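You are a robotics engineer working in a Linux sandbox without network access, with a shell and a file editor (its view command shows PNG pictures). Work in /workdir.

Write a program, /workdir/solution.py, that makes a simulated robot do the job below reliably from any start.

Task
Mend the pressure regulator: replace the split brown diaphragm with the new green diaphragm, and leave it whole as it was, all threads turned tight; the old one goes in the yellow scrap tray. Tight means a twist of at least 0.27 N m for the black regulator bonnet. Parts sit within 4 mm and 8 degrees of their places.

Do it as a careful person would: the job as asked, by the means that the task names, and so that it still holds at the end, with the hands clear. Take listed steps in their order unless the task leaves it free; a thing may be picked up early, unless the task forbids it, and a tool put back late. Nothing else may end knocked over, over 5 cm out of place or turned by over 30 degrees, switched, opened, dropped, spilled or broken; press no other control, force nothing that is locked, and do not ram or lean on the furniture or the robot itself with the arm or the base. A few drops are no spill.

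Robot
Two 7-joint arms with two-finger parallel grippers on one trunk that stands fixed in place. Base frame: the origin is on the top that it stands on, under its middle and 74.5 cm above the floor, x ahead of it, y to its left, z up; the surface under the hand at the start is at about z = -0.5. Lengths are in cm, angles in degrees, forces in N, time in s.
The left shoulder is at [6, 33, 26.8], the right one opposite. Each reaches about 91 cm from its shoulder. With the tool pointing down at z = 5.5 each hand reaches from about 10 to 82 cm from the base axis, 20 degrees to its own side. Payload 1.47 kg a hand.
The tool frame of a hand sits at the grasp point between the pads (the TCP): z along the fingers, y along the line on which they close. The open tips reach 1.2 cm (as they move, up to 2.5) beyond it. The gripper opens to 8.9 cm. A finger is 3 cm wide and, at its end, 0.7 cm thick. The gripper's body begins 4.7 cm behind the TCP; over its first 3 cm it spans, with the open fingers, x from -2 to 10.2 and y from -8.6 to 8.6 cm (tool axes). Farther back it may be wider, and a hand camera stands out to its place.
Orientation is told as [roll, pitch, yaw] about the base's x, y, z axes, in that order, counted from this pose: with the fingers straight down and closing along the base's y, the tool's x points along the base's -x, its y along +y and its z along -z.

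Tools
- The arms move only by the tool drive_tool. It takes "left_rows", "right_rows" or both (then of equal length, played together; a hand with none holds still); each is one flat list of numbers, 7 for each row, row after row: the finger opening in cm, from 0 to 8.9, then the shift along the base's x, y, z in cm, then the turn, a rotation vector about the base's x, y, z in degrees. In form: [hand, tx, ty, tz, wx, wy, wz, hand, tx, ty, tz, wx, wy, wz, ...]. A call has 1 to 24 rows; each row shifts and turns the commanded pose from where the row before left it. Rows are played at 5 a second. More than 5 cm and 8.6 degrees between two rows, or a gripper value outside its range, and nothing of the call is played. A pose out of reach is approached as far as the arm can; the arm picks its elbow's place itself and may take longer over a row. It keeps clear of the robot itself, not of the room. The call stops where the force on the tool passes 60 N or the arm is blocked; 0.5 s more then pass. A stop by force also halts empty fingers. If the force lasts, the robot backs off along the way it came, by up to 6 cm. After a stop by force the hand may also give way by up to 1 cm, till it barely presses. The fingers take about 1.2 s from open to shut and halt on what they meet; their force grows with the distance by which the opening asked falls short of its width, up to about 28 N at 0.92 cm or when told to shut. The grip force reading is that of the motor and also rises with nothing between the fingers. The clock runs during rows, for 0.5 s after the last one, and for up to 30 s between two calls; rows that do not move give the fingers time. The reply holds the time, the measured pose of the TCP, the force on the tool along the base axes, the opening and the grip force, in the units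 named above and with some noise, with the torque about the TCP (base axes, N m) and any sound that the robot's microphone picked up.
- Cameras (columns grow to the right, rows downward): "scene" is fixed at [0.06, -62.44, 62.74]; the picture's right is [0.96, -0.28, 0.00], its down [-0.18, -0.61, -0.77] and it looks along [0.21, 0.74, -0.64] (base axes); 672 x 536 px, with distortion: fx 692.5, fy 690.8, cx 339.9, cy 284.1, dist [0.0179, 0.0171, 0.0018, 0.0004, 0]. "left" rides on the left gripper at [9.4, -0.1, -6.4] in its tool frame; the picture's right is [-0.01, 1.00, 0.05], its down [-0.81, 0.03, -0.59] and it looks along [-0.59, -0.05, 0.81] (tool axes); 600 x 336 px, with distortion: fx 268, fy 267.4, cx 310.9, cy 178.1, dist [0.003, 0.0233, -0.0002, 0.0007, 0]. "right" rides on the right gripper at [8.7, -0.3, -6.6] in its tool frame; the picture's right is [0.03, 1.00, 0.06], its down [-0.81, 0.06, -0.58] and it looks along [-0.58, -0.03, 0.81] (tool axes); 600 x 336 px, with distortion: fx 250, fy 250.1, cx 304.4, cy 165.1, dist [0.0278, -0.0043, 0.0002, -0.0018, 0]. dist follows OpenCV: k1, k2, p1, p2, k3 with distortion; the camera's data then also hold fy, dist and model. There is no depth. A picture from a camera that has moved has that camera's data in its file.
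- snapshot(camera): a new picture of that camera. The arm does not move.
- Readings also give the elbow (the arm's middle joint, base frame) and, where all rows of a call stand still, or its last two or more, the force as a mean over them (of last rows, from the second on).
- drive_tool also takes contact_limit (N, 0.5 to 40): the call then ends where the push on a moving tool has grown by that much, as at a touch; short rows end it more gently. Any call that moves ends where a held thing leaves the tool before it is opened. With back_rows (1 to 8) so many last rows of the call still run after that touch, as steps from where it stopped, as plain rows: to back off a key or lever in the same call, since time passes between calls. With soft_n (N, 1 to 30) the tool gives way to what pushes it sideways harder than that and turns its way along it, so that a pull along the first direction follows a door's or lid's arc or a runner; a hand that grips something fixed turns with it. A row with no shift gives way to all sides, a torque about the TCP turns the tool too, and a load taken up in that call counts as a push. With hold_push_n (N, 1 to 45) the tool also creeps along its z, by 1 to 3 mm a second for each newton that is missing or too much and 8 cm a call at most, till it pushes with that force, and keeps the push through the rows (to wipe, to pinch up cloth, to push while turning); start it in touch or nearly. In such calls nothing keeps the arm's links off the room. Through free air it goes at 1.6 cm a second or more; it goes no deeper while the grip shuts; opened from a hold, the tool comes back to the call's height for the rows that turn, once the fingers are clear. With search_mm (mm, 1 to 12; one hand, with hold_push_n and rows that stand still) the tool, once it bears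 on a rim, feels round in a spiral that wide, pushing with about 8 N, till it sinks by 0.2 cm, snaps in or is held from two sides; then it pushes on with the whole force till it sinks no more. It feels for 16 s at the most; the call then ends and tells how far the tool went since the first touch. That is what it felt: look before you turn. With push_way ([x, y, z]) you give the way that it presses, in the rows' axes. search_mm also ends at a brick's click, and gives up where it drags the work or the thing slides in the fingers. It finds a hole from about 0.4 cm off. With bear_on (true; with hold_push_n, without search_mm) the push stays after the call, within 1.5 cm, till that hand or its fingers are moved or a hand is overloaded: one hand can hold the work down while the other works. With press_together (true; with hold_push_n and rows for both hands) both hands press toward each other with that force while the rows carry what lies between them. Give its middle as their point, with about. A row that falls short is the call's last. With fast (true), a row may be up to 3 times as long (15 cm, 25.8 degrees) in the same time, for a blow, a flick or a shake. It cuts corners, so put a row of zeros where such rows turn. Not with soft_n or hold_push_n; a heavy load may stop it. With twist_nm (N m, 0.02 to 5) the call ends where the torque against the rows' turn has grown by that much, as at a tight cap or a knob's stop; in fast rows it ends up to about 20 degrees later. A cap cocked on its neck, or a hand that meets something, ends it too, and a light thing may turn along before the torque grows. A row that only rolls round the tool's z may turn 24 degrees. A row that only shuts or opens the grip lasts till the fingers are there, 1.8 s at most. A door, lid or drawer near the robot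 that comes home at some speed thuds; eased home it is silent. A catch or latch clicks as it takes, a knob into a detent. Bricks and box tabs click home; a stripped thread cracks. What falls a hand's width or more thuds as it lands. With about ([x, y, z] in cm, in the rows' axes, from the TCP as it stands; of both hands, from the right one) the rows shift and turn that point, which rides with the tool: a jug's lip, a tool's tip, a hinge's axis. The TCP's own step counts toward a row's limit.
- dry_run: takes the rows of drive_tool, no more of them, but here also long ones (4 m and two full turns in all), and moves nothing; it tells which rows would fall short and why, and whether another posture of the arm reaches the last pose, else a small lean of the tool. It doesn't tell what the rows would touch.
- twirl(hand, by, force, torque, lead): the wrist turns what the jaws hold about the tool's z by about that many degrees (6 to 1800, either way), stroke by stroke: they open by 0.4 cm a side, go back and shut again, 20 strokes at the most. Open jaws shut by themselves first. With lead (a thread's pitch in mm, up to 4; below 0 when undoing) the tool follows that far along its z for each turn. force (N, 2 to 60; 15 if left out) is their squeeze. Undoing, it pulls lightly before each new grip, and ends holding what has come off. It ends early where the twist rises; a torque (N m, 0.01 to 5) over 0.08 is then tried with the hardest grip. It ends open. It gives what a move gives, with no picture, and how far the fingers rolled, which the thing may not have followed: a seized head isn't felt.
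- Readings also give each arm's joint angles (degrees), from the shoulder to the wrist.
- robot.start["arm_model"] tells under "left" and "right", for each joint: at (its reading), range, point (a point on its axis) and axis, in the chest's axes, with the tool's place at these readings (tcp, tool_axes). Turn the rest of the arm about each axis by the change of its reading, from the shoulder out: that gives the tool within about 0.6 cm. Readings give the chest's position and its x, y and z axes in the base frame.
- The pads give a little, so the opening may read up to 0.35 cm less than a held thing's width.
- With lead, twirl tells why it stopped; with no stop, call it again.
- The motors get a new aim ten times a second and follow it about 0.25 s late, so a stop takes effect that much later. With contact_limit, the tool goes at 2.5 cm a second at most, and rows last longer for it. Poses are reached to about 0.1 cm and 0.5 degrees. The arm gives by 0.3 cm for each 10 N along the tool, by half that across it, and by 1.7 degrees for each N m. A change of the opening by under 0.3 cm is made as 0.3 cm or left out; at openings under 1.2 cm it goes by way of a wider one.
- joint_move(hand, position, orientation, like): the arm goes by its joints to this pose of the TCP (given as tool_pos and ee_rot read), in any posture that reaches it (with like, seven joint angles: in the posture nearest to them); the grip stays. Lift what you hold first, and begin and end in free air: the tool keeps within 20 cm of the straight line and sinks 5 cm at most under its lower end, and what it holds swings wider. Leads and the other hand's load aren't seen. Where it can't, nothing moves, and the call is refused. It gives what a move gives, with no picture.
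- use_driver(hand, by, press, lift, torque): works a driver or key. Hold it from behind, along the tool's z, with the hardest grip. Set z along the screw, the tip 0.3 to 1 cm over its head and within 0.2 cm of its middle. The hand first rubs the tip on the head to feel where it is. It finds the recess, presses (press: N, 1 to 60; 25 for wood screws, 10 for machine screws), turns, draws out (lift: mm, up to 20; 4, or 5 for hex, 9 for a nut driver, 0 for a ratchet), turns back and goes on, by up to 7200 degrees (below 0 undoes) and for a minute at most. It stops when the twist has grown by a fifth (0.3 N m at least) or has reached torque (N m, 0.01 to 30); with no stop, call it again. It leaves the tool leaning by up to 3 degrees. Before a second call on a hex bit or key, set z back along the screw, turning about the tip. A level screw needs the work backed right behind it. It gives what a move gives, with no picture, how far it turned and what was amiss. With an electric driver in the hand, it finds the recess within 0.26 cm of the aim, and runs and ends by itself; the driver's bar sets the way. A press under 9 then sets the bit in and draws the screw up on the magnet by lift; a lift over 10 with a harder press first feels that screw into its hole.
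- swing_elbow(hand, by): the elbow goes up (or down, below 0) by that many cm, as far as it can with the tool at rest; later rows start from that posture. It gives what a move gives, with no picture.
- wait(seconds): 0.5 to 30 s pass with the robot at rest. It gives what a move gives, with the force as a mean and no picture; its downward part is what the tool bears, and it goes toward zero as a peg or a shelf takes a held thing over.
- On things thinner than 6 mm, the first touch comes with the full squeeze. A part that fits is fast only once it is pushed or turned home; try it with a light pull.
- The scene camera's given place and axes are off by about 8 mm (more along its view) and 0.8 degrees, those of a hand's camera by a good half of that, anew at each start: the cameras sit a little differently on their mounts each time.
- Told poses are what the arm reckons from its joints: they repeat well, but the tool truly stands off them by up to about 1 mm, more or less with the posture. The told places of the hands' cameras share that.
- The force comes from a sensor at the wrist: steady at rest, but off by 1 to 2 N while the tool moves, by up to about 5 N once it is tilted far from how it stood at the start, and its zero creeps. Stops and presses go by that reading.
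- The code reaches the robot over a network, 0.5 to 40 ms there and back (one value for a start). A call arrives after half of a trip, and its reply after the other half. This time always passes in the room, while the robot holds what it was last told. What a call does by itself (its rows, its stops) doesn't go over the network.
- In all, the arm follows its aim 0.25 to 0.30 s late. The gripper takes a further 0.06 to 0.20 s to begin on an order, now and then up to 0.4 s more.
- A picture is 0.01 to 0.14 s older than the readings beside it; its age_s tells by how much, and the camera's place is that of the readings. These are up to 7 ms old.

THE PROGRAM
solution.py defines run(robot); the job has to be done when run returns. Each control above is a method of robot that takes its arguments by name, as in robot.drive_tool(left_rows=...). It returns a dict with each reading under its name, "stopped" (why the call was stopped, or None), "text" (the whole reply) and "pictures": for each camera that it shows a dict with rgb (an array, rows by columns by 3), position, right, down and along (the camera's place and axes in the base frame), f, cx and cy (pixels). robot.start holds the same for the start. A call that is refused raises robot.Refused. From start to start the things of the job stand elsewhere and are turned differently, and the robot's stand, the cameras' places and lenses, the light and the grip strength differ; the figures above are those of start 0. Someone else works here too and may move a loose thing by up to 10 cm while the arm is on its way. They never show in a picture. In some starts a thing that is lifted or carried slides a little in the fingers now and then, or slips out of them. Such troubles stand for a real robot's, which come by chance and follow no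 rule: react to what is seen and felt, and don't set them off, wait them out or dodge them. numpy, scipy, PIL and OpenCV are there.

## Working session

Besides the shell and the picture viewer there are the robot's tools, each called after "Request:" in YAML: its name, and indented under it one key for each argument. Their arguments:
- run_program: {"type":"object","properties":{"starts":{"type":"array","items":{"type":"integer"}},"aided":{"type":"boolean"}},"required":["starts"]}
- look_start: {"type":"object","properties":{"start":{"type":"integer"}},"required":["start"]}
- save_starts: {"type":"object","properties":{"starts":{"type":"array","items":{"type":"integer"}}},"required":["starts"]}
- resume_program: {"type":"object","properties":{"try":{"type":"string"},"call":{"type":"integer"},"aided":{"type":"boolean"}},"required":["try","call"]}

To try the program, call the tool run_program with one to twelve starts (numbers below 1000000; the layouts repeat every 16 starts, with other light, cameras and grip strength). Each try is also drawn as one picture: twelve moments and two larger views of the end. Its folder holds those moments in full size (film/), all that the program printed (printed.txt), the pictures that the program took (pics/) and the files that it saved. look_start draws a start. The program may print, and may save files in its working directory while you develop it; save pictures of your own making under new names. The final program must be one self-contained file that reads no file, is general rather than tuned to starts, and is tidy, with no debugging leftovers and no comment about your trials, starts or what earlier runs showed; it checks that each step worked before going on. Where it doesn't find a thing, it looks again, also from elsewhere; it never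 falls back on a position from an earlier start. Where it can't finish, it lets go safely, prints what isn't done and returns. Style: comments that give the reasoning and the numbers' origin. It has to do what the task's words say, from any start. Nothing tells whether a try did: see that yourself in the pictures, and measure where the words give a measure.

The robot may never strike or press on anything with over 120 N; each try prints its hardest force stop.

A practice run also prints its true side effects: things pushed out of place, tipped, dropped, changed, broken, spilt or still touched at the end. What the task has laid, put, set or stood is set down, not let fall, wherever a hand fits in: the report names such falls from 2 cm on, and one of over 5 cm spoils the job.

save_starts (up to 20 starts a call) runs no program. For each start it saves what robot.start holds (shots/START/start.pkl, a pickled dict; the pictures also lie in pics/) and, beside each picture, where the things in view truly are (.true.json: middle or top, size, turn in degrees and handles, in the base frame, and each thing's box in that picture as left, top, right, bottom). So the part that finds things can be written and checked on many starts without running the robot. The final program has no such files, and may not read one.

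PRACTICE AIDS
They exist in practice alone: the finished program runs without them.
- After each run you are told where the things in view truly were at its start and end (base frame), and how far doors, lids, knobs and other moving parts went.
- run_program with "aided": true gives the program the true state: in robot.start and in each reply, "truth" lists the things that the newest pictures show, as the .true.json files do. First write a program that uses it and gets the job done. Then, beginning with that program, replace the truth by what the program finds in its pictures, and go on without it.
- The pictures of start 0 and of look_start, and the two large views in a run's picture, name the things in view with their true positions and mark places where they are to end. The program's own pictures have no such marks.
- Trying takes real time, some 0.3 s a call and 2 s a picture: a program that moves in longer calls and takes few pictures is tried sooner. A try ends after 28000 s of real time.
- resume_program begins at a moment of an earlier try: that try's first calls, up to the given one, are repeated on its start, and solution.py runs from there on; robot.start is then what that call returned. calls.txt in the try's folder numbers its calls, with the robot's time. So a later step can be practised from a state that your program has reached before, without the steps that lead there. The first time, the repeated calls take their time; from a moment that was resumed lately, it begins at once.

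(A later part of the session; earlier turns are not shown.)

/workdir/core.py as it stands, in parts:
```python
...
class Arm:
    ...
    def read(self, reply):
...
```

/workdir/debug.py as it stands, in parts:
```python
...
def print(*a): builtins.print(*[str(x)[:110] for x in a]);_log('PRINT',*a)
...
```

```bash
cd /workdir && sed -n 1,500p c3_job.py
```

```text
# ---------------------------------------------------------------------- bench

NOMINAL_TABLE = -0.5  # give or take 1 cm, until it has been touched
# The map of the table: cells of half a centimetre, as far as the arms reach.
CELL = 0.5
GRID = np.stack(np.meshgrid(np.arange(-10, 80, CELL), np.arange(-75, 75, CELL), [0.0],
                            indexing="ij"), -1)[:, :, 0]
TRAY_RIM, TRAY_FLOOR = 2.2, 0.4
Tray = namedtuple("Tray", "middle yaw half_sides")


def turned(points, yaw):
    return Rotation.from_euler("z", yaw, degrees=True).apply(points)


def rectangle(half_x, half_y, z):
    """Points on a level rectangle's sides, with their tangents."""
    corners = np.array([(1, 1, 1), (-1, 1, 1), (-1, -1, 1), (1, -1, 1)]) * [half_x, half_y, z]
    sides = np.roll(corners, -1, 0) - corners
    points = corners[:, None] + sides[:, None] * np.linspace(0, 1, 25)[:, None]
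    return points.reshape(-1, 3), unit(sides).repeat(25, 0)


def opened(mask, radius):
    """What is left of a map's regions where a disc of this radius fits in."""
    disc = cv2.getStructuringElement(cv2.MORPH_ELLIPSE, (2 * int(radius / CELL) + 1,) * 2)
    return cv2.morphologyEx(np.uint8(mask), cv2.MORPH_OPEN, disc)


def from_above(views, masks, z):
    """For each cell at this height, the share of the views showing it whose mask is set there."""
    cells = GRID + z * UP
    votes = sum(view.sample(np.float32(mask), cells) for view, mask in zip(views, masks))
    return votes / np.maximum(sum(view.shows(cells) for view in views), 1)


def find_mat(views, table):
    """The cells of bare blue mat. What stands on it hides some of it from each view, but
    only its own footprint from all of them."""
    masks = [(a + b < -0.2) & (a > -0.6) & (b < 0.05) for a, b in (view.hues for view in views)]
    labels, count = ndimage.label(opened(from_above(views, masks, table) > 0.35, 1))
    if not count:
        raise Snag("the mat was not found")
    return labels == 1 + np.bincount(labels.ravel())[1:].argmax()


def rim_match(tray, views):
    """How well the tray's rim shows as edges. Its size is only known to 7 mm a side, so
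    each side may slide by that much; the poorest side may be hidden and does not count."""
    points, tangents = (turned(x, tray.yaw).reshape(4, -1, 3)
                        for x in rectangle(*tray.half_sides, TRAY_RIM - TRAY_FLOOR))
    return max(sorted(view.slide(tray.middle + side, along, 0.7 * view.pixels_per_cm(tray.middle))[1]
                      for side, along in zip(points, tangents))[1]
               if view.shows(tray.middle) else 0 for view in views)


def find_tray(views, table, last_seen=None):
    """The yellow patch of about 11 by 8 cm with a sharp rim, or None. Tape, hose and spring
    are too thin. A deep yellow parts it from a wooden top, a pale one takes in a floor that shines."""
    trays = []
    for depth in np.linspace(0.25, 1, 6):
        masks = [COLOURS["yellow"](*view.hues, depth) for view in views]
        yellow = from_above(views, masks, table + TRAY_RIM * 0.7) > 0.45
        labels, count = ndimage.label(opened(ndimage.binary_fill_holes(opened(yellow, 0.5)), 2))
        for label in range(1, count + 1):
            cells = GRID[labels == label]
            middle, sides, yaw = cv2.minAreaRect(np.float32(cells[:, :2]))
            if 9 < max(sides) < 14 and 6.5 < min(sides) < 11 and yellow[labels == label].mean() > 0.7:
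                trays.append(Tray(at_height(middle, table + TRAY_FLOOR), yaw, np.array(sides) / 2))
    # The floor has sharp edges too, so the larger of two like matches is the rim.
    trays.sort(key=lambda tray: -rim_match(tray, views) - 0.1 * tray.half_sides.sum())
    return next((tray for tray in trays + [last_seen]
                 if tray and rim_match(tray, views) > 0.3), None)  # a bare top gives under 0.1


def find_cap(views, mat):
    """Where the regulator's red cap is, or None. The leaflet shows pictures of it at a
    like height, but only the real one has the black bonnet under it and mat all round."""
    def likelihood(lead):
        votes, point = lead
        bonnet = point + np.vstack([circle(1.6, -3, 1), circle(2.2, -5.5, 1)])
        seeing = [view for view in views if view.shows(bonnet).all()]
        dark = [view.sample(np.float32(view.dark), bonnet).mean() for view in seeing]
        round_it = mat[abs(apart(GRID, point) - 9.5) < 1]
        return min(votes, 3) * np.mean(dark or [0]) * round_it.sum() / max(len(round_it), 1)

    leads = [lead for lead in Part("cap", CAP, 1).leads(views, range(11, 15), 2) if lead[0] > 1.5]
    best = max(leads, key=likelihood, default=None)
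    return best[1] if best and likelihood(best) > 0.5 else None


def find_disc(views, table):
    """Where the new diaphragm is, or None: a green patch of its size with brass in the middle."""
    def likelihood(lead):
        votes, point = lead
        boss = point + block((-1, 1), (-1, 1), (0.5, 0.5), 0.25)
        brass = [view.sample(np.float32(view.mask("brass")), boss).mean()
                 for view in views if view.shows(boss).all()]
        return min(votes, 3) * (0.1 + np.mean(brass or [0]))

    leads = [lead for lead in Part("disc", DIAPHRAGM, 1).leads(views, [table], 2) if lead[0] > 1.5]
    return max(leads, key=likelihood)[1] if leads else None


def comfort(point, side):
    """How far a point on the table lies inside the region where this arm works freely:
    not folded up, not stretched, not at the other arm's foot, not behind the trunk."""
    base, other = BASES[side], BASES[side] * [1, -1, 1]
    past_trunk = apart(np.linspace(base, point, 30), np.zeros(2)).min()
    return min(apart(point, base) - 12, 70 - apart(point, base),
               apart(point, other) - 16, past_trunk - 5)


class Bench:
    """What stands where, and how much room that leaves for the hand."""

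    def __init__(self, origin, scale, yaw, mat, tray):
        self.origin, self.table, self.scale = origin, origin[2], scale  # origin: the axis' foot
        self.mat, self.tray = mat, tray
        self.parts = [Part(name, form, scale) for name, form in FORMS.items()]
        regulator = np.vstack([
            block((-4.3, 4.3), (-7.1, 7.1), (0.5, 0.5)),  # plate
            block((-2.7, 2.7), (-2.7, 2.7), (0.5, 4.6)),  # body
            block((-0.9, 0.9), (-6.6, 5.5), (1.8, 3.5)),  # hose fittings
            block((-4.6, -2.7), (-1.8, 1.8), (1.0, 4.3)),  # gauge, on the robot's side
            circle(2.1, 5.2, 0.4), circle(2.1, 5.6, 0.4)])  # threaded neck
        robot = [circle(5.9 if z < 8 else 2, z, 0.5) for z in np.arange(0, 40, 0.5)]  # the trunk
        robot += [block((-15, 7.3), (-2.8, 2.8), (8, 11))]  # the bar across it
        robot += [base + circle(9 if z < 2 else 7, z, 1)
                  for base in BASES.values() for z in range(40)]
        self.fixed = np.vstack([origin + scale * turned(regulator, yaw), *robot])
        self.solid = cKDTree(self.fixed)
        corners = cv2.boxPoints(cv2.minAreaRect(np.float32(GRID[mat][:, :2])))
        a, b = sorted(corners, key=lambda corner: corner[0])[2:]  # the mat ends at the wall
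        wall = [at_height(a + k * (b - a), z) for k in np.arange(-1, 2, 0.03) for z in range(0, 70, 2)]
        self.fixed = np.vstack([self.fixed, wall, self.leaflet(corners)])

    def leaflet(self, mat_corners):
        """Points on the leaflet's stand, the one large thing on the mat behind the regulator.
        Its front edge is seen without parallax; from there it rises at 60 degrees to 28 cm."""
        known = cKDTree(np.vstack([self.fixed, self.tray_points(filled=True)])[:, :2])
        covered = ~self.mat & (GRID[..., 0] > self.origin[0])
        cells = GRID[covered][:, :2]
        covered[covered] = (Delaunay(mat_corners).find_simplex(cells) >= 0) & (known.query(cells)[0] > 1)
        large = opened(covered, 4) > 0
        if not large.any():
            return np.zeros((0, 3))
        cells = GRID[covered & (ndimage.distance_transform_edt(~large) * CELL < 1.7)]  # with corners

        def front(yaw, depth):
            x, y, _ = turned(cells, -yaw).T
            return np.percentile(x, 1), y[x < np.percentile(x, 1) + depth]

        yaw = max(np.arange(-25, 25, 0.5), key=lambda yaw: len(front(yaw, 1)[1]))
        x, along = front(yaw, 2)
        left, right = along.max() + CELL, along.min() - CELL
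        wedge = block((0, 20), (right, left), (0, 28), CELL)
        under = 1 + 1.75 * wedge[:, 0] - wedge[:, 2]
        skin = (under > 0) & ((under < 1) | (wedge[:, 2] == 28) | np.isin(wedge[:, 1], (left, right)))
        return turned(wedge[skin] + [x - CELL, 0, self.table], yaw)

    def tray_points(self, filled=False):
        x, y = self.tray.half_sides
        walls = [rectangle(x, y, z)[0] for z in np.linspace(0, TRAY_RIM - TRAY_FLOOR, 4)]
        points = block((-x, x), (-y, y), (0, 0)) if filled else np.vstack(walls)
        return self.tray.middle + turned(points, self.tray.yaw)

    def points(self, but):
        others = [part.surface(part.pose) for part in self.parts if part is not but]
        return np.vstack([self.fixed, self.tray_points(), *others])

    def gauge(self, but=None):
        """A function that tells the least room round the hand over some stances."""
        tree = cKDTree(self.points(but))

        def room(stances, opening):
            centres, radii = map(np.concatenate, zip(*(s.spheres(opening) for s in stances)))
            return (tree.query(centres, eps=0.02, distance_upper_bound=12)[0] - radii).min()
        return room

    def sight(self, part):
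        """A function that tells whether the camera has a free view of a point on this part."""
        tree = cKDTree(self.points(part))

        def in_sight(point, stance):
            return tree.query(np.linspace(point, stance.eye, 50)[5:])[0].min() > 0.4
        return in_sight

    def home(self, part):
        return Pose(self.origin + part.seat * UP, UP)

    def on_regulator(self, part):
        middle = part.middle()
        return apart(middle, self.origin) < 4 * self.scale and middle[2] > self.table + 4.3 * self.scale

    def at_home(self, part):
        """The task allows 4 mm and 8 degrees; the rest is left for the measurement."""
        off = np.linalg.norm(part.middle() - part.middle(self.home(part)))
        return off < 0.3 and tilt(part.pose.axis) < 7

    def tray_spots(self):
        """The middle of the tray's floor, then places round it that are still well off the walls."""
        shares = np.array([(u, v, 0) for u, v in product((0, 0.3, -0.3), repeat=2)])
        return self.tray.middle + turned(shares * [*self.tray.half_sides, 0], self.tray.yaw)

    def in_tray(self, part):
        offset = turned(part.middle() - self.tray.middle, -self.tray.yaw)
        return (abs(offset[:2]) < self.tray.half_sides - 1.5).all() and offset[2] < 1.6

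    def straddles_tray(self, stance, opening):
        """Whether a wall of the tray would come between the fingertips."""
        across = block((0, 0), (-opening / 2, opening / 2), (-fingertip(opening),) * 2)
        tips = stance.position + stance.rotation.apply(across)
        offsets = turned(tips - self.tray.middle, -self.tray.yaw)
        inside = (abs(offsets[:, :2]) < self.tray.half_sides).all(1)
        return 0 < inside.mean() < 1 and offsets[0, 2] < TRAY_RIM

    def possible(self, part, pose):
        """Not in the table or anything solid, not in the air and not where a like part is."""
        middle, lowest = part.middle(pose), part.surface(pose)[:, 2].min() - self.table
        buried = self.solid.query(middle)[0] < 0.3 or min(apart(list(BASES.values()), middle)) < 7
        mistaken = part.colour == "brass" and any(
            np.linalg.norm(other.middle() - middle) < 1.9 * self.scale for other in self.parts
            if other is not part and {"brass", "yellow"} & set(other.paints))
        supported = -0.6 < lowest < (12 if apart(middle, self.origin) < 7 else 2.5)
        return supported and not buried and not mistaken

    def in_the_way(self, other, part):
        """Whether one part has to go before another can be taken or put in its place."""
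        gap = apart(other.surface(other.pose)[:, None], part.surface(part.pose)).min()
        return self.on_regulator(other) or gap < 0.7 and other.top() > part.top()

    def near_tray(self, part):
        return apart(self.tray_points(filled=True), part.middle()).min() < part.radius + 1.8

    def ceiling(self, but=None):
        """The height above which things pass over the regulator and all the parts."""
        tops = [part.top() for part in self.parts if part is not but]
        return max(tops + [self.table + 8.2 * self.scale]) + 1.8

    def free_spots(self, part, sides, wanted):
        """Places on the mat to stand a part. The best come first: with the wanted room round it,
        the camera's swing clear of all tall things, in easy reach and near the regulator."""
        border = ndimage.distance_transform_edt(self.mat)[::4, ::4] * CELL
        usable = (border > part.radius + 1.5) & (GRID[::4, ::4, 0] > 11)  # well off the table's edge
        spots = GRID[::4, ::4][usable] + self.table * UP
        taken = np.vstack([self.points(part), self.tray_points(filled=True)])
        room = cKDTree(taken[:, :2]).query(spots[:, :2])[0] - part.radius
        tall = cKDTree(taken[taken[:, 2] > self.table + 16, :2]).query(spots[:, :2])[0]
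        ease = np.array([min(comfort(spot, side) for side in sides) for spot in spots])
        merit = (np.minimum(room, wanted) + 0.6 * np.minimum(tall, 18)
                 + 0.5 * np.minimum(ease, 14) - 0.3 * apart(spots, self.origin))
        return [spots[k] for k in np.argsort(-merit) if room[k] > 2 and ease[k] > 6]


# ------------------------------------------------------------------------ job

# How a part is to be taken:
#   stance, width   the hand's pose, and the part's width between the pads
#   opening, shuts  the opening to come down with, and those to close to in turn till it is held
#   held            the part's pose in the hand's own axes
#   pitch           the hand's pitch for setting it down
#   exact           a straight grip on a standing part, the only kind that is fit for assembly
Grasp = namedtuple("Grasp", "stance width opening shuts held pitch exact")
EASY_TWIST = 60  # the camera beside the arm and on the robot's side, away from the leaflet
STROKE = 240  # of screwing: between the twists 60 and 300
TIGHT = 0.27
SNAGS_IN_A_ROW = 6


def overhead(arm, x, y):
    """The stance for a picture from high up, y to the arm's own side. A pitch of 30 turns the
    camera straight down; the wrist leans sideways for that, as the wall may be 55 cm ahead."""
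    return Stance(np.array([x, -arm.sign * y, HIGH]), -90 * arm.sign, 30)


def worth(spare):
    """What room round the hand counts for: nothing more beyond 1.5, and much less below 0."""
    return min(spare, 1.5) + 20 * min(spare, 0)


def grasp_at(part, pose, yaw, pitch, asides):
    """A grasp with the hand turned like this, or None if the part lies too low for it.

    A pitched finger's square end has a low corner, 1.5 cm from its middle. Of `asides`, the
    places across the pad for the part, the first is taken that keeps that corner off the ground."""
    fallen = tilt(part.pose.axis) > 50
    width, shut, lowest, highest = part.grips[-1 if fallen else 0]
    point = pose.foot + pose.axis * (lowest + highest) / 2
    floor = part.surface(pose)[:, 2].min() + (0.1 if fallen else min(lowest, 0.4))
    for aside in asides:
        depth = (point[2] - floor + aside * sin(pitch) - 1.5 * abs(sin(pitch))) / cos(pitch)
        if depth > 0.29:
            break
    depth = min(depth, 1.0 if fallen else (highest - lowest) / 2)
    stance = Stance(point, yaw, pitch)
    stance = stance.shifted(-stance.rotation.apply([aside, 0, depth - fingertip(width)]))
    held = Pose(*stance.rotation.inv().apply([pose.foot - stance.position, pose.axis]))
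    return Grasp(stance, width, None, [shut], held, pitch, False) if depth > 0.1 else None


def fitted_grasps(part, yaws):
    """(merit, grasp) for grasps that close level and across the part's axis. A part that has
    fallen over is taken with the hand pitched one way, to be stood up by pitching it the other."""
    foot, axis = part.pose
    if tilt(axis) < 5:
        options = product([part.pose], yaws, (0, -15, 15, -30, 30))
    elif tilt(axis) <= 50:
        options = [(part.pose, heading(axis) + turn, max(sign * tilt(axis) * share, LOWEST_PITCH))
                   for turn, sign in ((0, 1), (180, -1)) for share in (1, 0.5, 0)]
    else:
        ends = [part.pose] + [Pose(foot + part.height * axis, -axis)] * bool(part.bore)
        options = [(pose, heading(pose.axis) + turn, pitch) for pose in ends for turn, pitch in (
            (180, max(HIGHEST_PITCH - tilt(pose.axis), LOWEST_PITCH)),
            *product((180, 0), (-25, -12, 0, 15, 30, 45, 55, 63)))]
    topples = heading((part.height / 2, part.tiers[0, 2]))  # the tilt beyond which it falls over
    for pose, yaw, pitch in options:
        grasp = grasp_at(part, pose, yaw, pitch, np.linspace(0, np.sign(pitch), 5))
        if grasp:
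            lean = heading(grasp.held.axis[[2, 0]])
            righting = np.clip(-lean, LOWEST_PITCH, HIGHEST_PITCH)
            left = abs(lean + righting)
            merit = -1.5 * left / topples - abs(lean) / 10 * (tilt(axis) <= 50)
            if left < topples or abs(righting - pitch) > 95:
                yield merit, grasp._replace(pitch=righting, exact=abs(lean) + tilt(axis) < 1)
            else:  # it is only laid down again, turned so that a better grasp is within reach
                yield -3 - abs(pitch) / 40, grasp


def rough_grasps(part, yaws):
    """(merit, grasp) for grasps from any side, which serve to get a part out of a tight corner."""
    for yaw, pitch, aside in product(yaws, range(-30, 46, 15), (0, -1, 1)):
        grasp = grasp_at(part, part.pose, yaw, pitch, [aside])
        if grasp:
            x, y, z = part.surface(grasp.held).T
            y = y[(abs(x) < 1.5) & (z > -fingertip(grasp.width))]
            if len(y) and 0.8 < np.ptp(y) < WIDE_OPEN - 0.7:
                off = np.array([0, (y.min() + y.max()) / 2, 0])
                merit = -4 - abs(pitch) / 30 - abs(aside) / 2 - abs(np.ptp(y) - grasp.width) / 4
                yield merit, grasp._replace(
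                    stance=grasp.stance.shifted(grasp.stance.rotation.apply(off)), width=np.ptp(y),
                    shuts=np.arange(np.ptp(y) - 0.6, 0, -0.5),
                    held=Pose(grasp.held.foot - off, grasp.held.axis))


class Job:
    def __init__(self, robot):
        self.robot = robot
        self.arms = [Arm(robot, "left"), Arm(robot, "right")]
        self.able = []  # the arms whose cameras are calibrated, the working arm first
        self.arm = None  # the one that is over the bench
        self.bench = None
        self.overviews = {}  # for each arm, the (place, picture) pairs of the first survey
        self.held = None  # (part, grasp)
        self.placed = set()  # parts that were set in their places, not dropped there
        self.failed = []  # stances in which taking or setting down did not work

    # ---- getting to know the bench

    def sweep(self, arm, places):
        views = []
        for x, y in places:
            arm.move(overhead(arm, x, y), 4)
            views.append(arm.look())
        self.overviews[arm] = list(zip(places, views))
        return views

    def survey(self, places):
        """Find the mat, the cap, the tray and the new diaphragm, to a centimetre or so."""
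        for arm in self.arms:
            arm.move(arm.stance.at_least(HIGH))
        for arm in self.arms:  # drawn in first, so that the camera swings round well off the wall
            drawn_in = turned(arm.ready.position - arm.base, arm.bearing(arm.stance.position))
            arm.move(arm.stance._replace(position=arm.base + drawn_in))
            arm.swing_to(arm.ready)
        views = [view for arm in self.arms for view in self.sweep(arm, places)]
        mat = find_mat(views, NOMINAL_TABLE)
        cap, tray = find_cap(views, mat), find_tray(views, NOMINAL_TABLE)
        disc = find_disc(views, NOMINAL_TABLE)
        if cap is None or tray is None or disc is None:
            raise Snag("the regulator, the tray and the new diaphragm were not all found")
        return mat, cap, tray, disc

    def calibrate(self, arm, point):
        """Look at the cap from all round. Only the camera's true mounting makes all the
        views agree, so they give both that and the top of the cap, to about 0.3 mm."""
        cap = Part("cap", CAP, 1.05)
        top = point + (cap.height - cap.patch_height) * UP
        arm.move(arm.stance_at(at_height(top, HIGH), EASY_TWIST))
        arm.swing_to(arm.stance)
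        views, pixels = [], []
        for shift, twist, pitch in (
                ((0, 0, 13), 60, 0), ((0, 5, 9), 60, 0), ((3, 0, 6), 60, 25), ((0, 0, 6), 60, -20),
                ((0, 0, 4), 60, 0), ((0, 0, 4), 180, 0), ((0, 0, 4), 300, 0), ((0, -5, 9), 240, 0)):
            stance = arm.stance_at(top, twist, pitch)
            stance = stance.shifted(turned(shift, stance.yaw))
            if not arm.reaches([stance]):
                continue
            arm.move(stance)
            view = arm.look()
            pose = cap.slide(Pose(top - cap.height * UP, UP), [view], 3, "soft edges")
            starts = [Pose(view.eye + k * (pose.foot - view.eye), UP) for k in (0.94, 1, 1.06)]  # sizes
            match, pose = best_of(cap.refine(cap.slide(start, [view], 0.3), [view]) for start in starts)
            if match < cap.good_match:
                continue
            views.append(view)
            pixels.append(view.pixels(pose.foot + cap.height * UP))

            def misfit(x):  # in standard errors: 0.4 px; mounting 4 mm, 0.5 degrees; survey 1.5 cm
                seen = [v.correct(x[:6]).pixels(x[6:]) for v in views]
                return np.r_[np.ravel(np.subtract(seen, pixels)) / 0.4, x[:3] / 0.4, x[3:6] / 0.5,
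                             (x[6:] - point - UP) / 1.5]

            fit = least_squares(misfit, np.r_[arm.camera_error, top])
            arm.camera_error, top = fit.x[:6], fit.x[6:]
        if len(views) < 6 or abs(fit.fun[:-9]).max() > 6:
            raise Snag("the views of the red cap do not agree")
        return [view.correct(arm.camera_error) for view in views], top

    def feel_table(self):
        """The table's height, by a touch of the shut fingers on the bare mat."""
        arm, bench = self.arm, self.bench
        stances = [arm.stance_at(spot + (fingertip(0) + 2) * UP, twist)
                   for spot in bench.free_spots(bench.parts[-1], [arm.side], 7)[:20]
                   for twist in TWISTS[2::4]]
        room = bench.gauge()
        stance = next((s for s in stances if room([s.shifted(-3 * UP)], 0) > 1 and self.route(s, 0)), None)
        if not stance:
            raise Snag("there is no free place on the mat")
        self.go_over(stance, 0)
        arm.move(stance, 0.5, contact_limit=5)
        if not arm.touch(stance.shifted(-4 * UP)):
            raise Snag("the table was not felt")
        return arm.stance.position[2] - fingertip(0)

    def measure(self, mat, cap, tray, disc):
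        """Make the map of the bench from what the survey found. The arm that reaches it all
        best does the work; the other is made ready to fetch what may roll out of its reach."""
        helper, self.arm = sorted(self.arms, key=lambda arm: min(
            6, *(comfort(point, arm.side) for point in (cap, tray.middle, disc))))
        self.able = [self.arm]
        if helper.overstretched(Stance(at_height(cap, HIGH + 3), 0)):
            helper.stand_back()
        else:
            self.arm.stand_back()
            with suppress(Snag):
                self.calibrate(helper, cap)
                self.able.append(helper)
            helper.stand_back()
            self.arm.come_forward()
        close_views, top = self.calibrate(self.arm, cap)

        def bench_at(table):
            origin = at_height(top, table)
            scale = (top[2] - table) / (CAP.seat + CAP.tiers[0][0])
            points, tangents = rectangle(4.3 * scale, 7.1 * scale, 0.5)  # the regulator's plate
            yaw = max(range(-90, 90, 2), key=lambda yaw: sum(
                view.slide(origin + turned(points, yaw), turned(tangents, yaw), 6)[1]
                for view in close_views))
            bench = Bench(origin, scale, yaw, mat, tray)
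            for part in bench.parts:
                part.pose = bench.home(part)
            bench.parts[1].pose = Pose(at_height(disc, table), UP)
            return bench

        self.bench = bench_at(NOMINAL_TABLE)
        self.bench = bench_at(self.feel_table())

    def set_up(self):
        """Survey and measure; if that fails, once more with pictures from twice as many places."""
        places = [(27, 17), (39, 2), (39, 25), (37, 48)]
        try:
            self.measure(*self.survey(places))
        except Snag as snag:
            print(f"Looking again: {snag}")
            self.measure(*self.survey(places + [(27, 4), (39, 14), (39, 37), (30, 56)]))

    # ---- getting about

    def each_arm(self, point):
        """Bring forward in turn each arm that may reach this point, the working arm first."""
        for arm in self.able:
            if apart(point, arm.base) < 77:  # 72 upright, and some more with a pitched hand
                self.arm.unflip()
                if arm is not self.arm:
                    self.go_over(self.arm.ready, WIDE_OPEN)
                    self.arm.stand_back()
                    self.arm = arm
                    arm.come_forward()
                yield arm

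    def clearance(self, stance, opening):
        """The height from which on the hand and what it holds pass over all the parts."""
        part, hang = None, fingertip(opening) + 0.5 * (abs(stance.pitch) > 5)
        if self.held:
            part, grasp = self.held
            surface = part.surface(grasp.held)
            for pitch in np.linspace(0, stance.pitch, 4):
```

```bash
cd /workdir && sed -n 500,1000p c3_job.py
```

```text
            for pitch in np.linspace(0, stance.pitch, 4):
                hang = max(hang, -stance._replace(pitch=pitch).rotation.apply(surface)[:, 2].min())
        return self.bench.ceiling(part) + hang

    def over(self, stance, opening):
        return stance.at_least(self.clearance(stance, opening))

    def free_routes(self, goal, opening):
        """Yields lists of stances that lead up, across and over the goal with nothing in the
        way, the lowest first. The hand turns while upright, and where there is room for the
        camera to swing: at either end of the way, over the regulator or before its own
        shoulder. It travels upright too, unless it has to lean away from something."""
        arm, room = self.arm, self.bench.gauge(self.held and self.held[0])
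        start, end = self.over(arm.stance, arm.opening), self.over(goal, opening)
        level = max(self.clearance(start, arm.opening), self.clearance(goal, opening))
        needed = min(0, room([start], opening) - 0.1)
        if arm.overstretched(end) or room([end], opening) < needed:
            return
        for lean, extra in product((0, 1), (0, 6, 14, 24)):
            first, last = start.at_least(level + extra), end.at_least(level + extra)
            between = min(first.position[2], last.position[2])
            for pivot in (first.position, last.position, at_height(self.bench.origin, between),
                          at_height(arm.base + [24, 0, 0], between)):
                out, back = ([s, s._replace(pitch=lean * s.pitch),
                              arm.stance_at(pivot, arm.twist(s), lean * s.pitch),
                              arm.stance_at(pivot, arm.twist(s))] for s in (first, last))
                route = out + back[::-1] + [end]
                way = [stance for a, b in zip([start] + route, route) for stance in arm.way(a, b, 3, 20)]
                if not any(map(arm.overstretched, route)) and room(way, opening) > needed:
                    yield route

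    def route(self, goal, opening):
        """A free route that the arm can follow, and then go down to the goal, or None.
        Routes that come next to each other are much alike, so only every fifth is tried."""
        routes = islice(self.free_routes(goal, opening), 0, None, 5)
        return next((route for route in routes if self.arm.reaches(route + [goal])), None)

    def go_over(self, goal, opening):
        arm = self.arm
        route = self.route(goal, opening)
        if not route:
            raise Snag("there is no free way")
        if route[0].position[2] > arm.stance.position[2] + 0.2:
            arm.move(route[0], 1.5)
        arm.opening = opening
        for stance in route[1:]:
            if len(arm.way(arm.stance, stance, 0.2, 1)) > 2:
                arm.move(stance, 2 if self.held else 3)
            arm.raise_elbow()
        if not self.held and abs(arm.gap - opening) > 0.3:
            arm.set_opening(opening)

    # ---- finding parts

    def bad_luck(self, stance):
        """A penalty for earlier failures at this place, more so with the fingers turned alike."""
        return sum(1 + 2 * cos(other.yaw - stance.yaw) ** 8
                   for other in self.failed if apart(other.position, stance.position) < 4)

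    def best_grasp(self, part):
        """The best of the grasps that have room and from which the part can be lifted clear."""
        room = self.bench.gauge(part)
        for arm in self.each_arm(part.middle()):
            yaws = [arm.stance_at(part.middle(), twist).yaw for twist in TWISTS]
            rated = []
            for merit, grasp in (*fitted_grasps(part, yaws), *rough_grasps(part, yaws)):
                stance, twist = grasp.stance, arm.twist(grasp.stance)
                lifted = self.over(stance, 0).shifted(0.7 * part.height * UP)
                if TWISTS[0] - 5 < twist < TWISTS[-1] + 5 and not arm.overstretched(lifted):
                    merit -= abs(twist - EASY_TWIST) / 400 + self.bad_luck(stance)
                    for margin in (1.6, 0.7):
                        opening = min(grasp.width + margin, WIDE_OPEN)
                        spare = room([stance, stance.shifted(3 * UP)], opening)
                        if spare > -0.3 and not self.bench.straddles_tray(stance, opening):
                            rated.append((merit + margin + worth(spare), grasp._replace(opening=opening)))
            for _, grasp in sorted(rated, key=lambda entry: -entry[0])[:80]:
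                if self.route(grasp.stance, grasp.opening):
                    return grasp
        raise Snag(f"the hand cannot get at the {part.name}")

    def look_at(self, part, point, shunned, opening=5.5):
        """Two clear pictures of a point from over it, or from as near to that as there is
        room, and about a quarter turn apart. From there the camera sees past the fingers.
        The directions of the `shunned` views are avoided."""
        arm, room, in_sight = self.arm, self.bench.gauge(), self.bench.sight(part)

        def clear(stance):
            return room([stance], opening) > 0.7 and in_sight(point, stance) and all(
                unit(stance.eye - point) @ unit(view.eye - point) < cos(15) for view in shunned)

        aside = [5 * direction(heading(self.bench.origin - point) + k * 60) for k in (0, 1, -1, 2, -2, 3)]
        for shift in [0, 4 * UP] + [shift + z * UP for z in (4, 10) for shift in aside]:
            place = self.over(Stance(point, 0), opening).position + shift
            free = [twist for twist in TWISTS if clear(arm.stance_at(place, twist))]
            pairs = [(a, b) for (i, a), (j, b) in product(enumerate(free), repeat=2)
                     if 60 <= abs(a - b) <= 180 and a - b == (i - j) * TWISTS.step]
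            pairs.sort(key=lambda pair: abs(pair[0] - arm.twist(arm.stance))
                       + 2 * abs(pair[1] - EASY_TWIST) + 4 * abs(abs(pair[0] - pair[1]) - 105))
            for pair in pairs[:20:10]:
                stances = [arm.stance_at(place, twist) for twist in pair]
                if all(self.route(stance, opening) for stance in stances):
                    return [self.look_from(stance, opening) for stance in stances]
        return []

    def look_from(self, stance, opening):
        self.go_over(stance, opening)
        return self.arm.look()

    def inspect(self, part, pose):
        """The match and the pose that a close look gives, if the part is in or near this pose.
        Where one picture shows it and the other does not, it is looked at from other sides."""
        point, fits, shunned = part.middle(pose), [(0, pose)], []
        for _ in range(3):
            looks = (self.look_at(part, point, shunned) for _ in self.each_arm(point))
            views = next(filter(None, looks), None)
            if not views:
                break
            match, fitted = part.locate(pose, views, partial(self.bench.possible, part))
            fits.append((match, fitted))
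            if match > part.good_match:
                break
            blind = [view for view in views if part.good_match > max(
                part.match(part.slide(guess, [view], 1.5), view) for guess in (pose, fitted))]
            if len(blind) != 1:
                break
            shunned += blind
        return best_of(fits)

    def tours(self, part):
        """Yields sets of pictures that may show a lost part: from all round where it was, from
        all round the regulator, and of what is new on the whole table since the survey."""
        bench = self.bench
        for point in (part.middle(), bench.origin):
            for arm in islice(self.each_arm(point), 1):
                stances = [arm.stance_at(at_height(point, bench.table + 20), twist, pitch=10)
                           for twist in (45, 135, 225, 315)]
                yield [self.look_from(s, WIDE_OPEN) for s in stances if self.route(s, WIDE_OPEN)]
        for arm in self.each_arm(bench.origin):
            views = []
            for place, earlier in self.overviews[arm]:
                if self.route(overhead(arm, *place), WIDE_OPEN):
                    views.append(self.look_from(overhead(arm, *place), WIDE_OPEN))
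                    views[-1].forget_unchanged(part.colour, earlier.correct(arm.camera_error), bench.table)
            yield views

    def search(self, part):
        """Yields poses that a part may be in, beginning with the one that it was last in."""
        bench = self.bench
        yield part.pose
        for views in self.tours(part):
            fits = []
            for _, point in part.leads(views, bench.table + np.arange(0.5, 13), 1)[:25]:
                seeing = sorted((view for view in views if view.shows(point, 10)),
                                key=lambda view: -view.sample(np.float32(cv2.blur(
                                    np.float32(view.mask(part.colour)), (25, 25))), point[None])[0])
                if len(seeing) > 1 and len(fits) < 8 and (
                        point[2] < bench.table + part.height + 1.5 or apart(point, bench.origin) < 7):
                    fits.append(part.fit_any_way_up(point, seeing[:2], partial(bench.possible, part)))
            for match, pose in sorted(fits, key=lambda fit: -fit[0])[:3]:
                if match > 0.15:
                    yield pose

    def find(self, part):
        """Measure where a part is. A doubtful match only counts once the search is through."""
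        bonnet = self.bench.parts[-1]
        match, pose = 0, None
        for guess in self.search(part):
            match, pose = best_of([(match, pose), self.inspect(part, guess)])
            if match > part.good_match:
                break
        if match < 0.85 * part.good_match:
            if part is not bonnet:  # it may lie in the bonnet or behind it
                self.find(bonnet)
                self.take(bonnet)
                self.failed.append(self.arm.stance)
                self.park()
            raise Snag(f"the {part.name} was not found")
        part.pose = pose
        if part is self.bench.parts[0] or self.bench.near_tray(part):
            self.find_tray()

    def find_tray(self):
        """Look at the tray anew, since it is loose: from over it, then from higher up."""
        arm, bench = next(self.each_arm(self.bench.origin)), self.bench
        for height, twist in product((22, HIGH), (EASY_TWIST, 180, 300)):
            stance = arm.stance_at(bench.tray.middle + height * UP, twist, pitch=15)
            stance = stance.shifted(4 * direction(stance.yaw))  # so that the fingers hide none of it
            if self.route(stance, WIDE_OPEN):
                tray = find_tray([self.look_from(stance, WIDE_OPEN)], bench.table, bench.tray)
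                if tray:
                    bench.tray = tray
                    return
        raise Snag("the tray was not found")

    # ---- handling parts

    def take(self, part):
        """Grip a part where it was just seen, and get it loose."""
        grasp = self.best_grasp(part)
        arm = self.arm
        self.failed.append(grasp.stance)  # until it has worked
        self.go_over(grasp.stance, grasp.opening)
        doubt = 0 if grasp.exact else 0.4  # a part that does not stand is measured less well
        for rise in (part.height * 0.6 + 1.2, doubt):  # the tips just above it, then round it
            arm.move(grasp.stance.shifted(rise * UP), 0.5, contact_limit=5)
            view = arm.look()
            match, pose = part.refine(part.slide(part.pose, [view], 0.4), [view], np.eye(3)[:2])
            moved = match < 0.6 * part.good_match or apart(pose.foot, part.pose.foot) > 0.3 + doubt
            if moved and self.bench.sight(part)(part.middle(), arm.stance):
                raise Snag(f"the {part.name} has moved")
        if grasp.exact:
            arm.settle(grasp.stance)
        elif arm.touch(grasp.stance):  # the tips have met the ground
            arm.nudge(up=0.2)
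        self.placed.discard(part)
        for opening in grasp.shuts:
            arm.set_opening(opening)
            if arm.grip_force > 6:
                break
        if not arm.gripping or arm.gap > grasp.width + 0.4:
            arm.set_opening(grasp.opening)
            raise Snag(f"the fingers missed the {part.name}")
        self.held = part, grasp
        if part is self.bench.parts[-1] and self.bench.on_regulator(part) and tilt(part.pose.axis) < 10:
            self.unscrew()
        elif not arm.rises_freely(pull=8):  # on a pitched hand the sensor may be off by 5 N
            self.release()
            raise Snag(f"the {part.name} is caught")
        self.failed.pop()

    def carried_pose(self):
        stance, held = self.arm.stance, self.held[1].held
        return Pose(stance.position + stance.rotation.apply(held.foot), stance.rotation.apply(held.axis))

    def standing(self, place, twist):
        """The stance in which the held part rests on this place."""
        part, grasp = self.held
        stance = self.arm.stance_at(place, twist, grasp.pitch)
        lowest = stance.rotation.apply(part.surface(grasp.held))[:, 2].min()
        corner = -fingertip(grasp.width) * cos(stance.pitch) - 1.5 * sin(abs(stance.pitch))
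        return stance.shifted(-at_height(stance.rotation.apply(grasp.held.foot), min(lowest, corner)))

    def check_hold(self):
        """Make sure that the part is still held, and see how far it has slid down."""
        part, grasp = self.held
        if not self.arm.gripping:
            raise Snag(f"the {part.name} slipped")
        view, (foot, axis) = self.arm.look(), self.carried_pose()
        between_pads = part.surface(grasp.held)[:, 2].max() + fingertip(grasp.width)
        slid = max(np.arange(-0.1, np.clip(between_pads, 0, 2.5), 0.04),
                   key=lambda slid: part.match(Pose(foot - slid * UP, axis), view) - 0.08 * slid)
        if slid > 0.15:
            foot = grasp.held.foot - self.arm.stance.rotation.inv().apply(slid * UP)
            self.held = part, grasp._replace(held=Pose(foot, grasp.held.axis))

    def release(self):
        """Open the fingers and note where that leaves the part."""
        part, grasp = self.held
        part.pose = self.carried_pose()
        self.held = None
        self.arm.set_opening(grasp.width + 1.4)

    def let_go_here(self):
        """Lower the held part onto whatever is under it."""
        self.arm.touch(self.arm.stance.at_height(self.bench.table))
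        self.release()

    def set_down(self, places):
        """Set the held part on the first of these places that the hand has room at."""
        arm, (part, grasp) = self.arm, self.held
        room = self.bench.gauge(part)
        wish = arm.twist(arm.stance) if grasp.exact else EASY_TWIST
        options = []
        for (rank, place), twist in product(enumerate(places), TWISTS[::2]):
            stance = self.standing(place, twist)
            cost = rank / 50 + abs(twist - wish) / 400 + self.bad_luck(stance)
            options.append((cost - worth(room([stance], grasp.width + 1.6)), rank, twist))
        for _, rank, twist in sorted(options)[:60]:
            stance = self.standing(places[rank], twist)
            if self.route(stance, arm.opening):
                break
        else:
            self.failed.append(arm.stance)
            self.let_go_here()
            raise Snag(f"there was no way to carry the {part.name}")
        doubt = 1.5 if grasp.exact else 1.5 + part.height / 2  # how much lower it may hang
        self.go_over(stance, arm.opening)
        arm.move(stance.shifted((doubt + 2.5) * UP), 1.5)
        self.check_hold()
        stance = self.standing(places[rank], twist)
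        self.failed.append(stance)  # until it has worked
        arm.move(stance.shifted(doubt * UP), 0.5, contact_limit=5)
        if not arm.touch(stance.at_height(self.bench.table)) or not arm.gripping:
            raise Snag(f"the {part.name} did not come down as expected")
        self.release()
        if grasp.exact:  # otherwise it may topple, and is then tried elsewhere
            self.failed.pop()

    def park(self):
        """Set the held part on the mat. Upright fingers need little room, a pitched hand much."""
        (part, grasp), sides = self.held, {self.arm.side, self.able[0].side}
        wanted = 3.5 + 0.4 * part.height if tilt(part.pose.axis) < 30 else 10
        self.set_down(self.bench.free_spots(part, sides, wanted)[:60])

    def lower_home(self):
        """Lower the held part onto the stack till it is within its play of its seat. The fits
        are closer than a millimetre, so where it lands high the hand feels round for the way
        in, first along the pads, the one way in which the fingers do not centre a part."""
        arm, part = self.arm, self.held[0]
        home = self.bench.home(part).foot
        self.go_over(self.standing(home, EASY_TWIST), arm.opening)
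        self.check_hold()
        seated = self.standing(home, EASY_TWIST)
        tops = [other.top() for other in self.bench.parts
                if other is not part and self.bench.on_regulator(other)]
        arm.move(seated.shifted((max(tops + [home[2]]) - home[2] + 0.9) * UP), 0.5, contact_limit=5)
        offsets = [(0, 0)] + list(product((0.08, 0.16), (0, 180, 90, 270, 45, 225, 135, 315)))
        for radius, angle in offsets + [(0.26, 0), (0.26, 180)]:
            aim = seated.shifted(radius * direction(seated.yaw + angle))
            arm.settle(aim.at_height(arm.stance.position[2]))
            arm.touch(aim.shifted(-0.6 * UP))
            if not arm.gripping:
                raise Snag(f"the {part.name} slipped")
            if arm.stance.position[2] < seated.position[2] + part.play:
                return
            arm.move(arm.stance.shifted(0.3 * UP))
        raise Snag(f"the {part.name} does not go in")

    # ---- the bonnet's thread

    def regrip_bonnet(self, way):
        """Take a fresh grip, with a whole stroke ahead: way is 1 to undo, -1 to do up.
        Returns the twist that the sensor shows while the fingers are open."""
        arm, (bonnet, grasp) = self.arm, self.held
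        arm.set_opening(grasp.width + 1)
        start = 180 + way * arm.sign * STROKE / 2
        turn = arm.sign * (arm.twist(arm.stance) - start)
        if abs(turn) > 5:
            arm.roll(turn)
        arm.settle(arm.stance_at(at_height(self.bench.origin, arm.stance.position[2]), start))
        zero = arm.torque[2]
        arm.set_opening(0)
        if abs(arm.gap - grasp.width) > 0.45:
            raise Snag(f"the fingers missed the {bonnet.name}")
        return zero

    def unscrew(self):
        """Undo the gripped bonnet. Its thread has up to four turns of 1.5 mm. A lift of 2 mm
        before each stroke keeps a light pull on it, so that it rises clear at the thread's end."""
        arm = self.arm
        for _ in range(10):
            self.regrip_bonnet(1)
            arm.nudge(up=0.2)
            arm.roll(STROKE, twist_nm=1.2)
            if arm.rises_freely(pull=4):
                arm.set_opening(self.held[1].shuts[0])
                return
            arm.nudge(up=-0.1)
        self.release()
        raise Snag("the bonnet does not come off")

    def screw_on(self):
        """Run the bonnet down its thread under a light push, then tighten it in small steps.
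        The twist rises slowly over the last 25 degrees, to 0.4 at most, and jumps when the
        bonnet is home. The hand stops at that jump, at twice the twist that is asked."""
        arm = self.arm
        for _ in range(12):
            arm.nudge(up=-0.2)
            end = 180 + arm.sign * STROKE / 2
            turn = arm.sign * (arm.twist(arm.stance) - end)
            snug = turn < -5 and arm.roll(turn, 16, twist_nm=0.15)
            if not snug:
                arm.nudge(up=0.1)
            zero = self.regrip_bonnet(-1)
            if snug:
                break
        for _ in range(100):
            arm.nudge(turn=-0.5)  # against a hard stop, the arm's give makes this 0.3 N m
            twist = arm.torque[2] - zero
            if twist > 2 * TIGHT:
                break
        if twist < 1.15 * TIGHT:  # pads that grip poorly slide round it before the jump
            self.release()
            raise Snag("the bonnet does not come tight")

    # ---- the steps

    def take_off(self, part):
        self.take(part)
        self.park()

    def take_straight(self, part):
        """Tells whether the working arm now holds the part exactly. After any other grip,
        the part is set on the mat to be taken afresh."""
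        self.take(part)
        if not self.held[1].exact or self.arm is not self.able[0]:
            self.park()
        return bool(self.held)

    def scrap(self, part):
        if self.bench.in_tray(part):  # it has fallen in, and stays so if the hand cannot get at it
            self.placed.add(part)
        if self.take_straight(part):
            self.set_down(self.bench.tray_spots())
            self.placed.add(part)

    def put_on(self, part):
        if self.take_straight(part):
            self.lower_home()
            if part is self.bench.parts[-1]:
                self.screw_on()
            self.release()
            self.placed.add(part)

    def undone(self):
        """The parts that are not yet where they are to end, in the order of work."""
        bench = self.bench
        return [part for part in bench.parts if part not in self.placed
                or not (bench.in_tray(part) if part is bench.parts[0] else bench.at_home(part))]

    def next_step(self):
        """The first part that is not in its place is next, once all that belongs above it
        is out of the way."""
        parts = self.bench.parts
        for part in self.undone()[:1]:
            for other in parts[:parts.index(part):-1]:
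                if self.bench.in_the_way(other, part):
                    return self.take_off, other
            if part is parts[0]:
                return self.scrap, part
            return self.take_off if self.bench.on_regulator(part) else self.put_on, part
        return None, parts[0]

    def free_hand(self):
        """After a snag, set down whatever the fingers still hold, and rise. What they have
        lost is first looked for straight below them."""
        arm, bench = self.arm, self.bench
        if self.held and arm.gripping:
            self.park()
        elif self.held:
            part = self.held[0]
            self.release()
            part.pose = (bench.home(part) if apart(part.middle(), bench.origin) < 2
                         else Pose(at_height(part.middle(), bench.table), UP))
        arm.move(self.over(arm.stance, arm.opening), 1.5)

    def mend(self):
        """Work step by step. Before each step the camera checks the part last put in its
        place, the top of the stack and the part to be handled; only what it sees counts."""
        bench, seen, snags, last = self.bench, set(), 0, []
        for _ in range(150):
            try:
                self.free_hand()
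                step, part = self.next_step()
                top = [other for other in bench.parts if bench.on_regulator(other)][-1:]
                unseen = [other for other in last + top + [part] if other not in seen]
                if unseen:
                    self.find(unseen[0])
                    seen.add(unseen[0])
                elif step:
                    seen, last = set(), [part]
                    step(part)
                    snags, last = 0, [part] * (part in self.placed)
                else:
                    return
            except Snag as snag:
                snags += 1
                if snags > SNAGS_IN_A_ROW:
                    raise
                print(f"Trying again: {snag}")
        raise Snag("the work makes no headway")

    def withdraw(self):
        with suppress(Snag):
            self.free_hand()
        if self.held:
            self.let_go_here()
        arm = self.arm
        straight_up = Stance(at_height(arm.stance.position, HIGH), arm.stance.yaw)
        self.go_over(arm.ready if self.route(arm.ready, WIDE_OPEN) else straight_up, WIDE_OPEN)


def run(robot):
    job = Job(robot)
    try:
        job.set_up()
        job.mend()
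        print("The regulator is mended and the old diaphragm is in the tray.")
    except (Snag, robot.Refused) as trouble:
        left = [part.name for part in job.undone()] if job.bench else list(FORMS)
        print(f"Stopped: {trouble}. Not in place or not tight: {', '.join(left)}.")
    try:
        if job.bench:
            job.withdraw()
    except (Snag, robot.Refused) as trouble:
        print(f"The hand could not be drawn back: {trouble}.")
```

```bash
cd /workdir && awk '{ if (length($0) > 100) c++; if (length($0) > m) m = length($0) } END { print "over100", c, "max", m }' core.py; python - <<'E'
import ast, re, collections
src=open('core.py').read()
t=ast.parse(src)
names=collections.Counter()
for n in ast.walk(t):
    if isinstance(n,ast.Name) and isinstance(n.ctx,ast.Load): names[n.id]+=1
    if isinstance(n,ast.Attribute) and isinstance(n.ctx,ast.Load): names[n.attr]+=1
for n in ast.walk(t):
    if isinstance(n,(ast.FunctionDef,ast.ClassDef)) and not names[n.name]: print('unused def',n.name)
    if isinstance(n,ast.Name) and isinstance(n.ctx,ast.Store) and not names[n.id] and n.id!='_': print('unused name',n.id,n.lineno)
    if isinstance(n,ast.Attribute) and isinstance(n.ctx,ast.Store) and not names[n.attr]: print('unused attr',n.attr,n.lineno)
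    if isinstance(n,(ast.Import,ast.ImportFrom)):
        for a in n.names:
            if not names[a.asname or a.name]: print('unused import',a.name)
# per-function unused locals/args
for f in ast.walk(t):
    if isinstance(f,ast.FunctionDef):
        loads={n.id for n in ast.walk(f) if isinstance(n,ast.Name) and isinstance(n.ctx,ast.Load)}
        stores={n.id for n in ast.walk(f) if isinstance(n,ast.Name) and isinstance(n.ctx,ast.Store)}|{a.arg for a in f.args.args}
        u=stores-loads-{'_','self'}
        if u: print(f.name,u)
E
grep -n -i -E 'trial|start [0-9]|debug|earlier run|truth|open\(|pickle|TODO' core.py; awk 'length($0) > 100 {print FILENAME": "FNR": "length($0)}' c1_see.py c2_arm.py c3_job.py | tr '\n' ';'
```

```text
over100 33 max 107
unused def run
unused def __init__
unused def __init__
unused def __init__
unused def __init__
unused def __init__
park {'grasp'}
c1_see.py: 224: 101;c1_see.py: 359: 102;c1_see.py: 392: 101;c1_see.py: 443: 101;c1_see.py: 493: 101;c2_arm.py: 147: 102;c2_arm.py: 207: 102;c2_arm.py: 208: 104;c2_arm.py: 226: 106;c2_arm.py: 232: 106;c3_job.py: 54: 101;c3_job.py: 61: 103;c3_job.py: 70: 102;c3_job.py: 137: 103;c3_job.py: 146: 105;c3_job.py: 150: 101;c3_job.py: 161: 102;c3_job.py: 196: 104;c3_job.py: 204: 101;c3_job.py: 247: 101;c3_job.py: 404: 104;c3_job.py: 405: 104;c3_job.py: 429: 107;c3_job.py: 527: 105;c3_job.py: 574: 106;c3_job.py: 590: 106;c3_job.py: 642: 107;c3_job.py: 656: 102;c3_job.py: 657: 102;c3_job.py: 686: 101;c3_job.py: 723: 104;c3_job.py: 732: 105;c3_job.py: 740: 102;
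```

```bash
cd /workdir && cat ed.py; df -h . | tail -1; du -sh runs; ls runs | tail -14; ls runs/042_start140
```

```text
def ed(f,*pairs):
    s=open(f).read()
    for a,b in zip(pairs[::2],pairs[1::2]):
        assert s.count(a)==1,(s.count(a),a)
        s=s.replace(a,b)
    open(f,'w').write(s)
def between(f,start,end,new):
    s=open(f).read();assert s.count(start)==1,(s.count(start),start)
    i=s.index(start);j=s.index(end,i+len(start))
    open(f,'w').write(s[:i]+new+s[j:])
/dev/vda        252G  5.1G   77G   7% /
3.6G	runs
040_start129
041_start129
042_start139
042_start140
042_start141
042_start142
042_start143
042_start144
042_start145
042_start146
042_start147
042_start148
042_start149
042_start150
bench.pkl
calls.txt
film
film.png
log.txt
pics
printed.txt
shots00.pkl
shots01.pkl
solution.py
```

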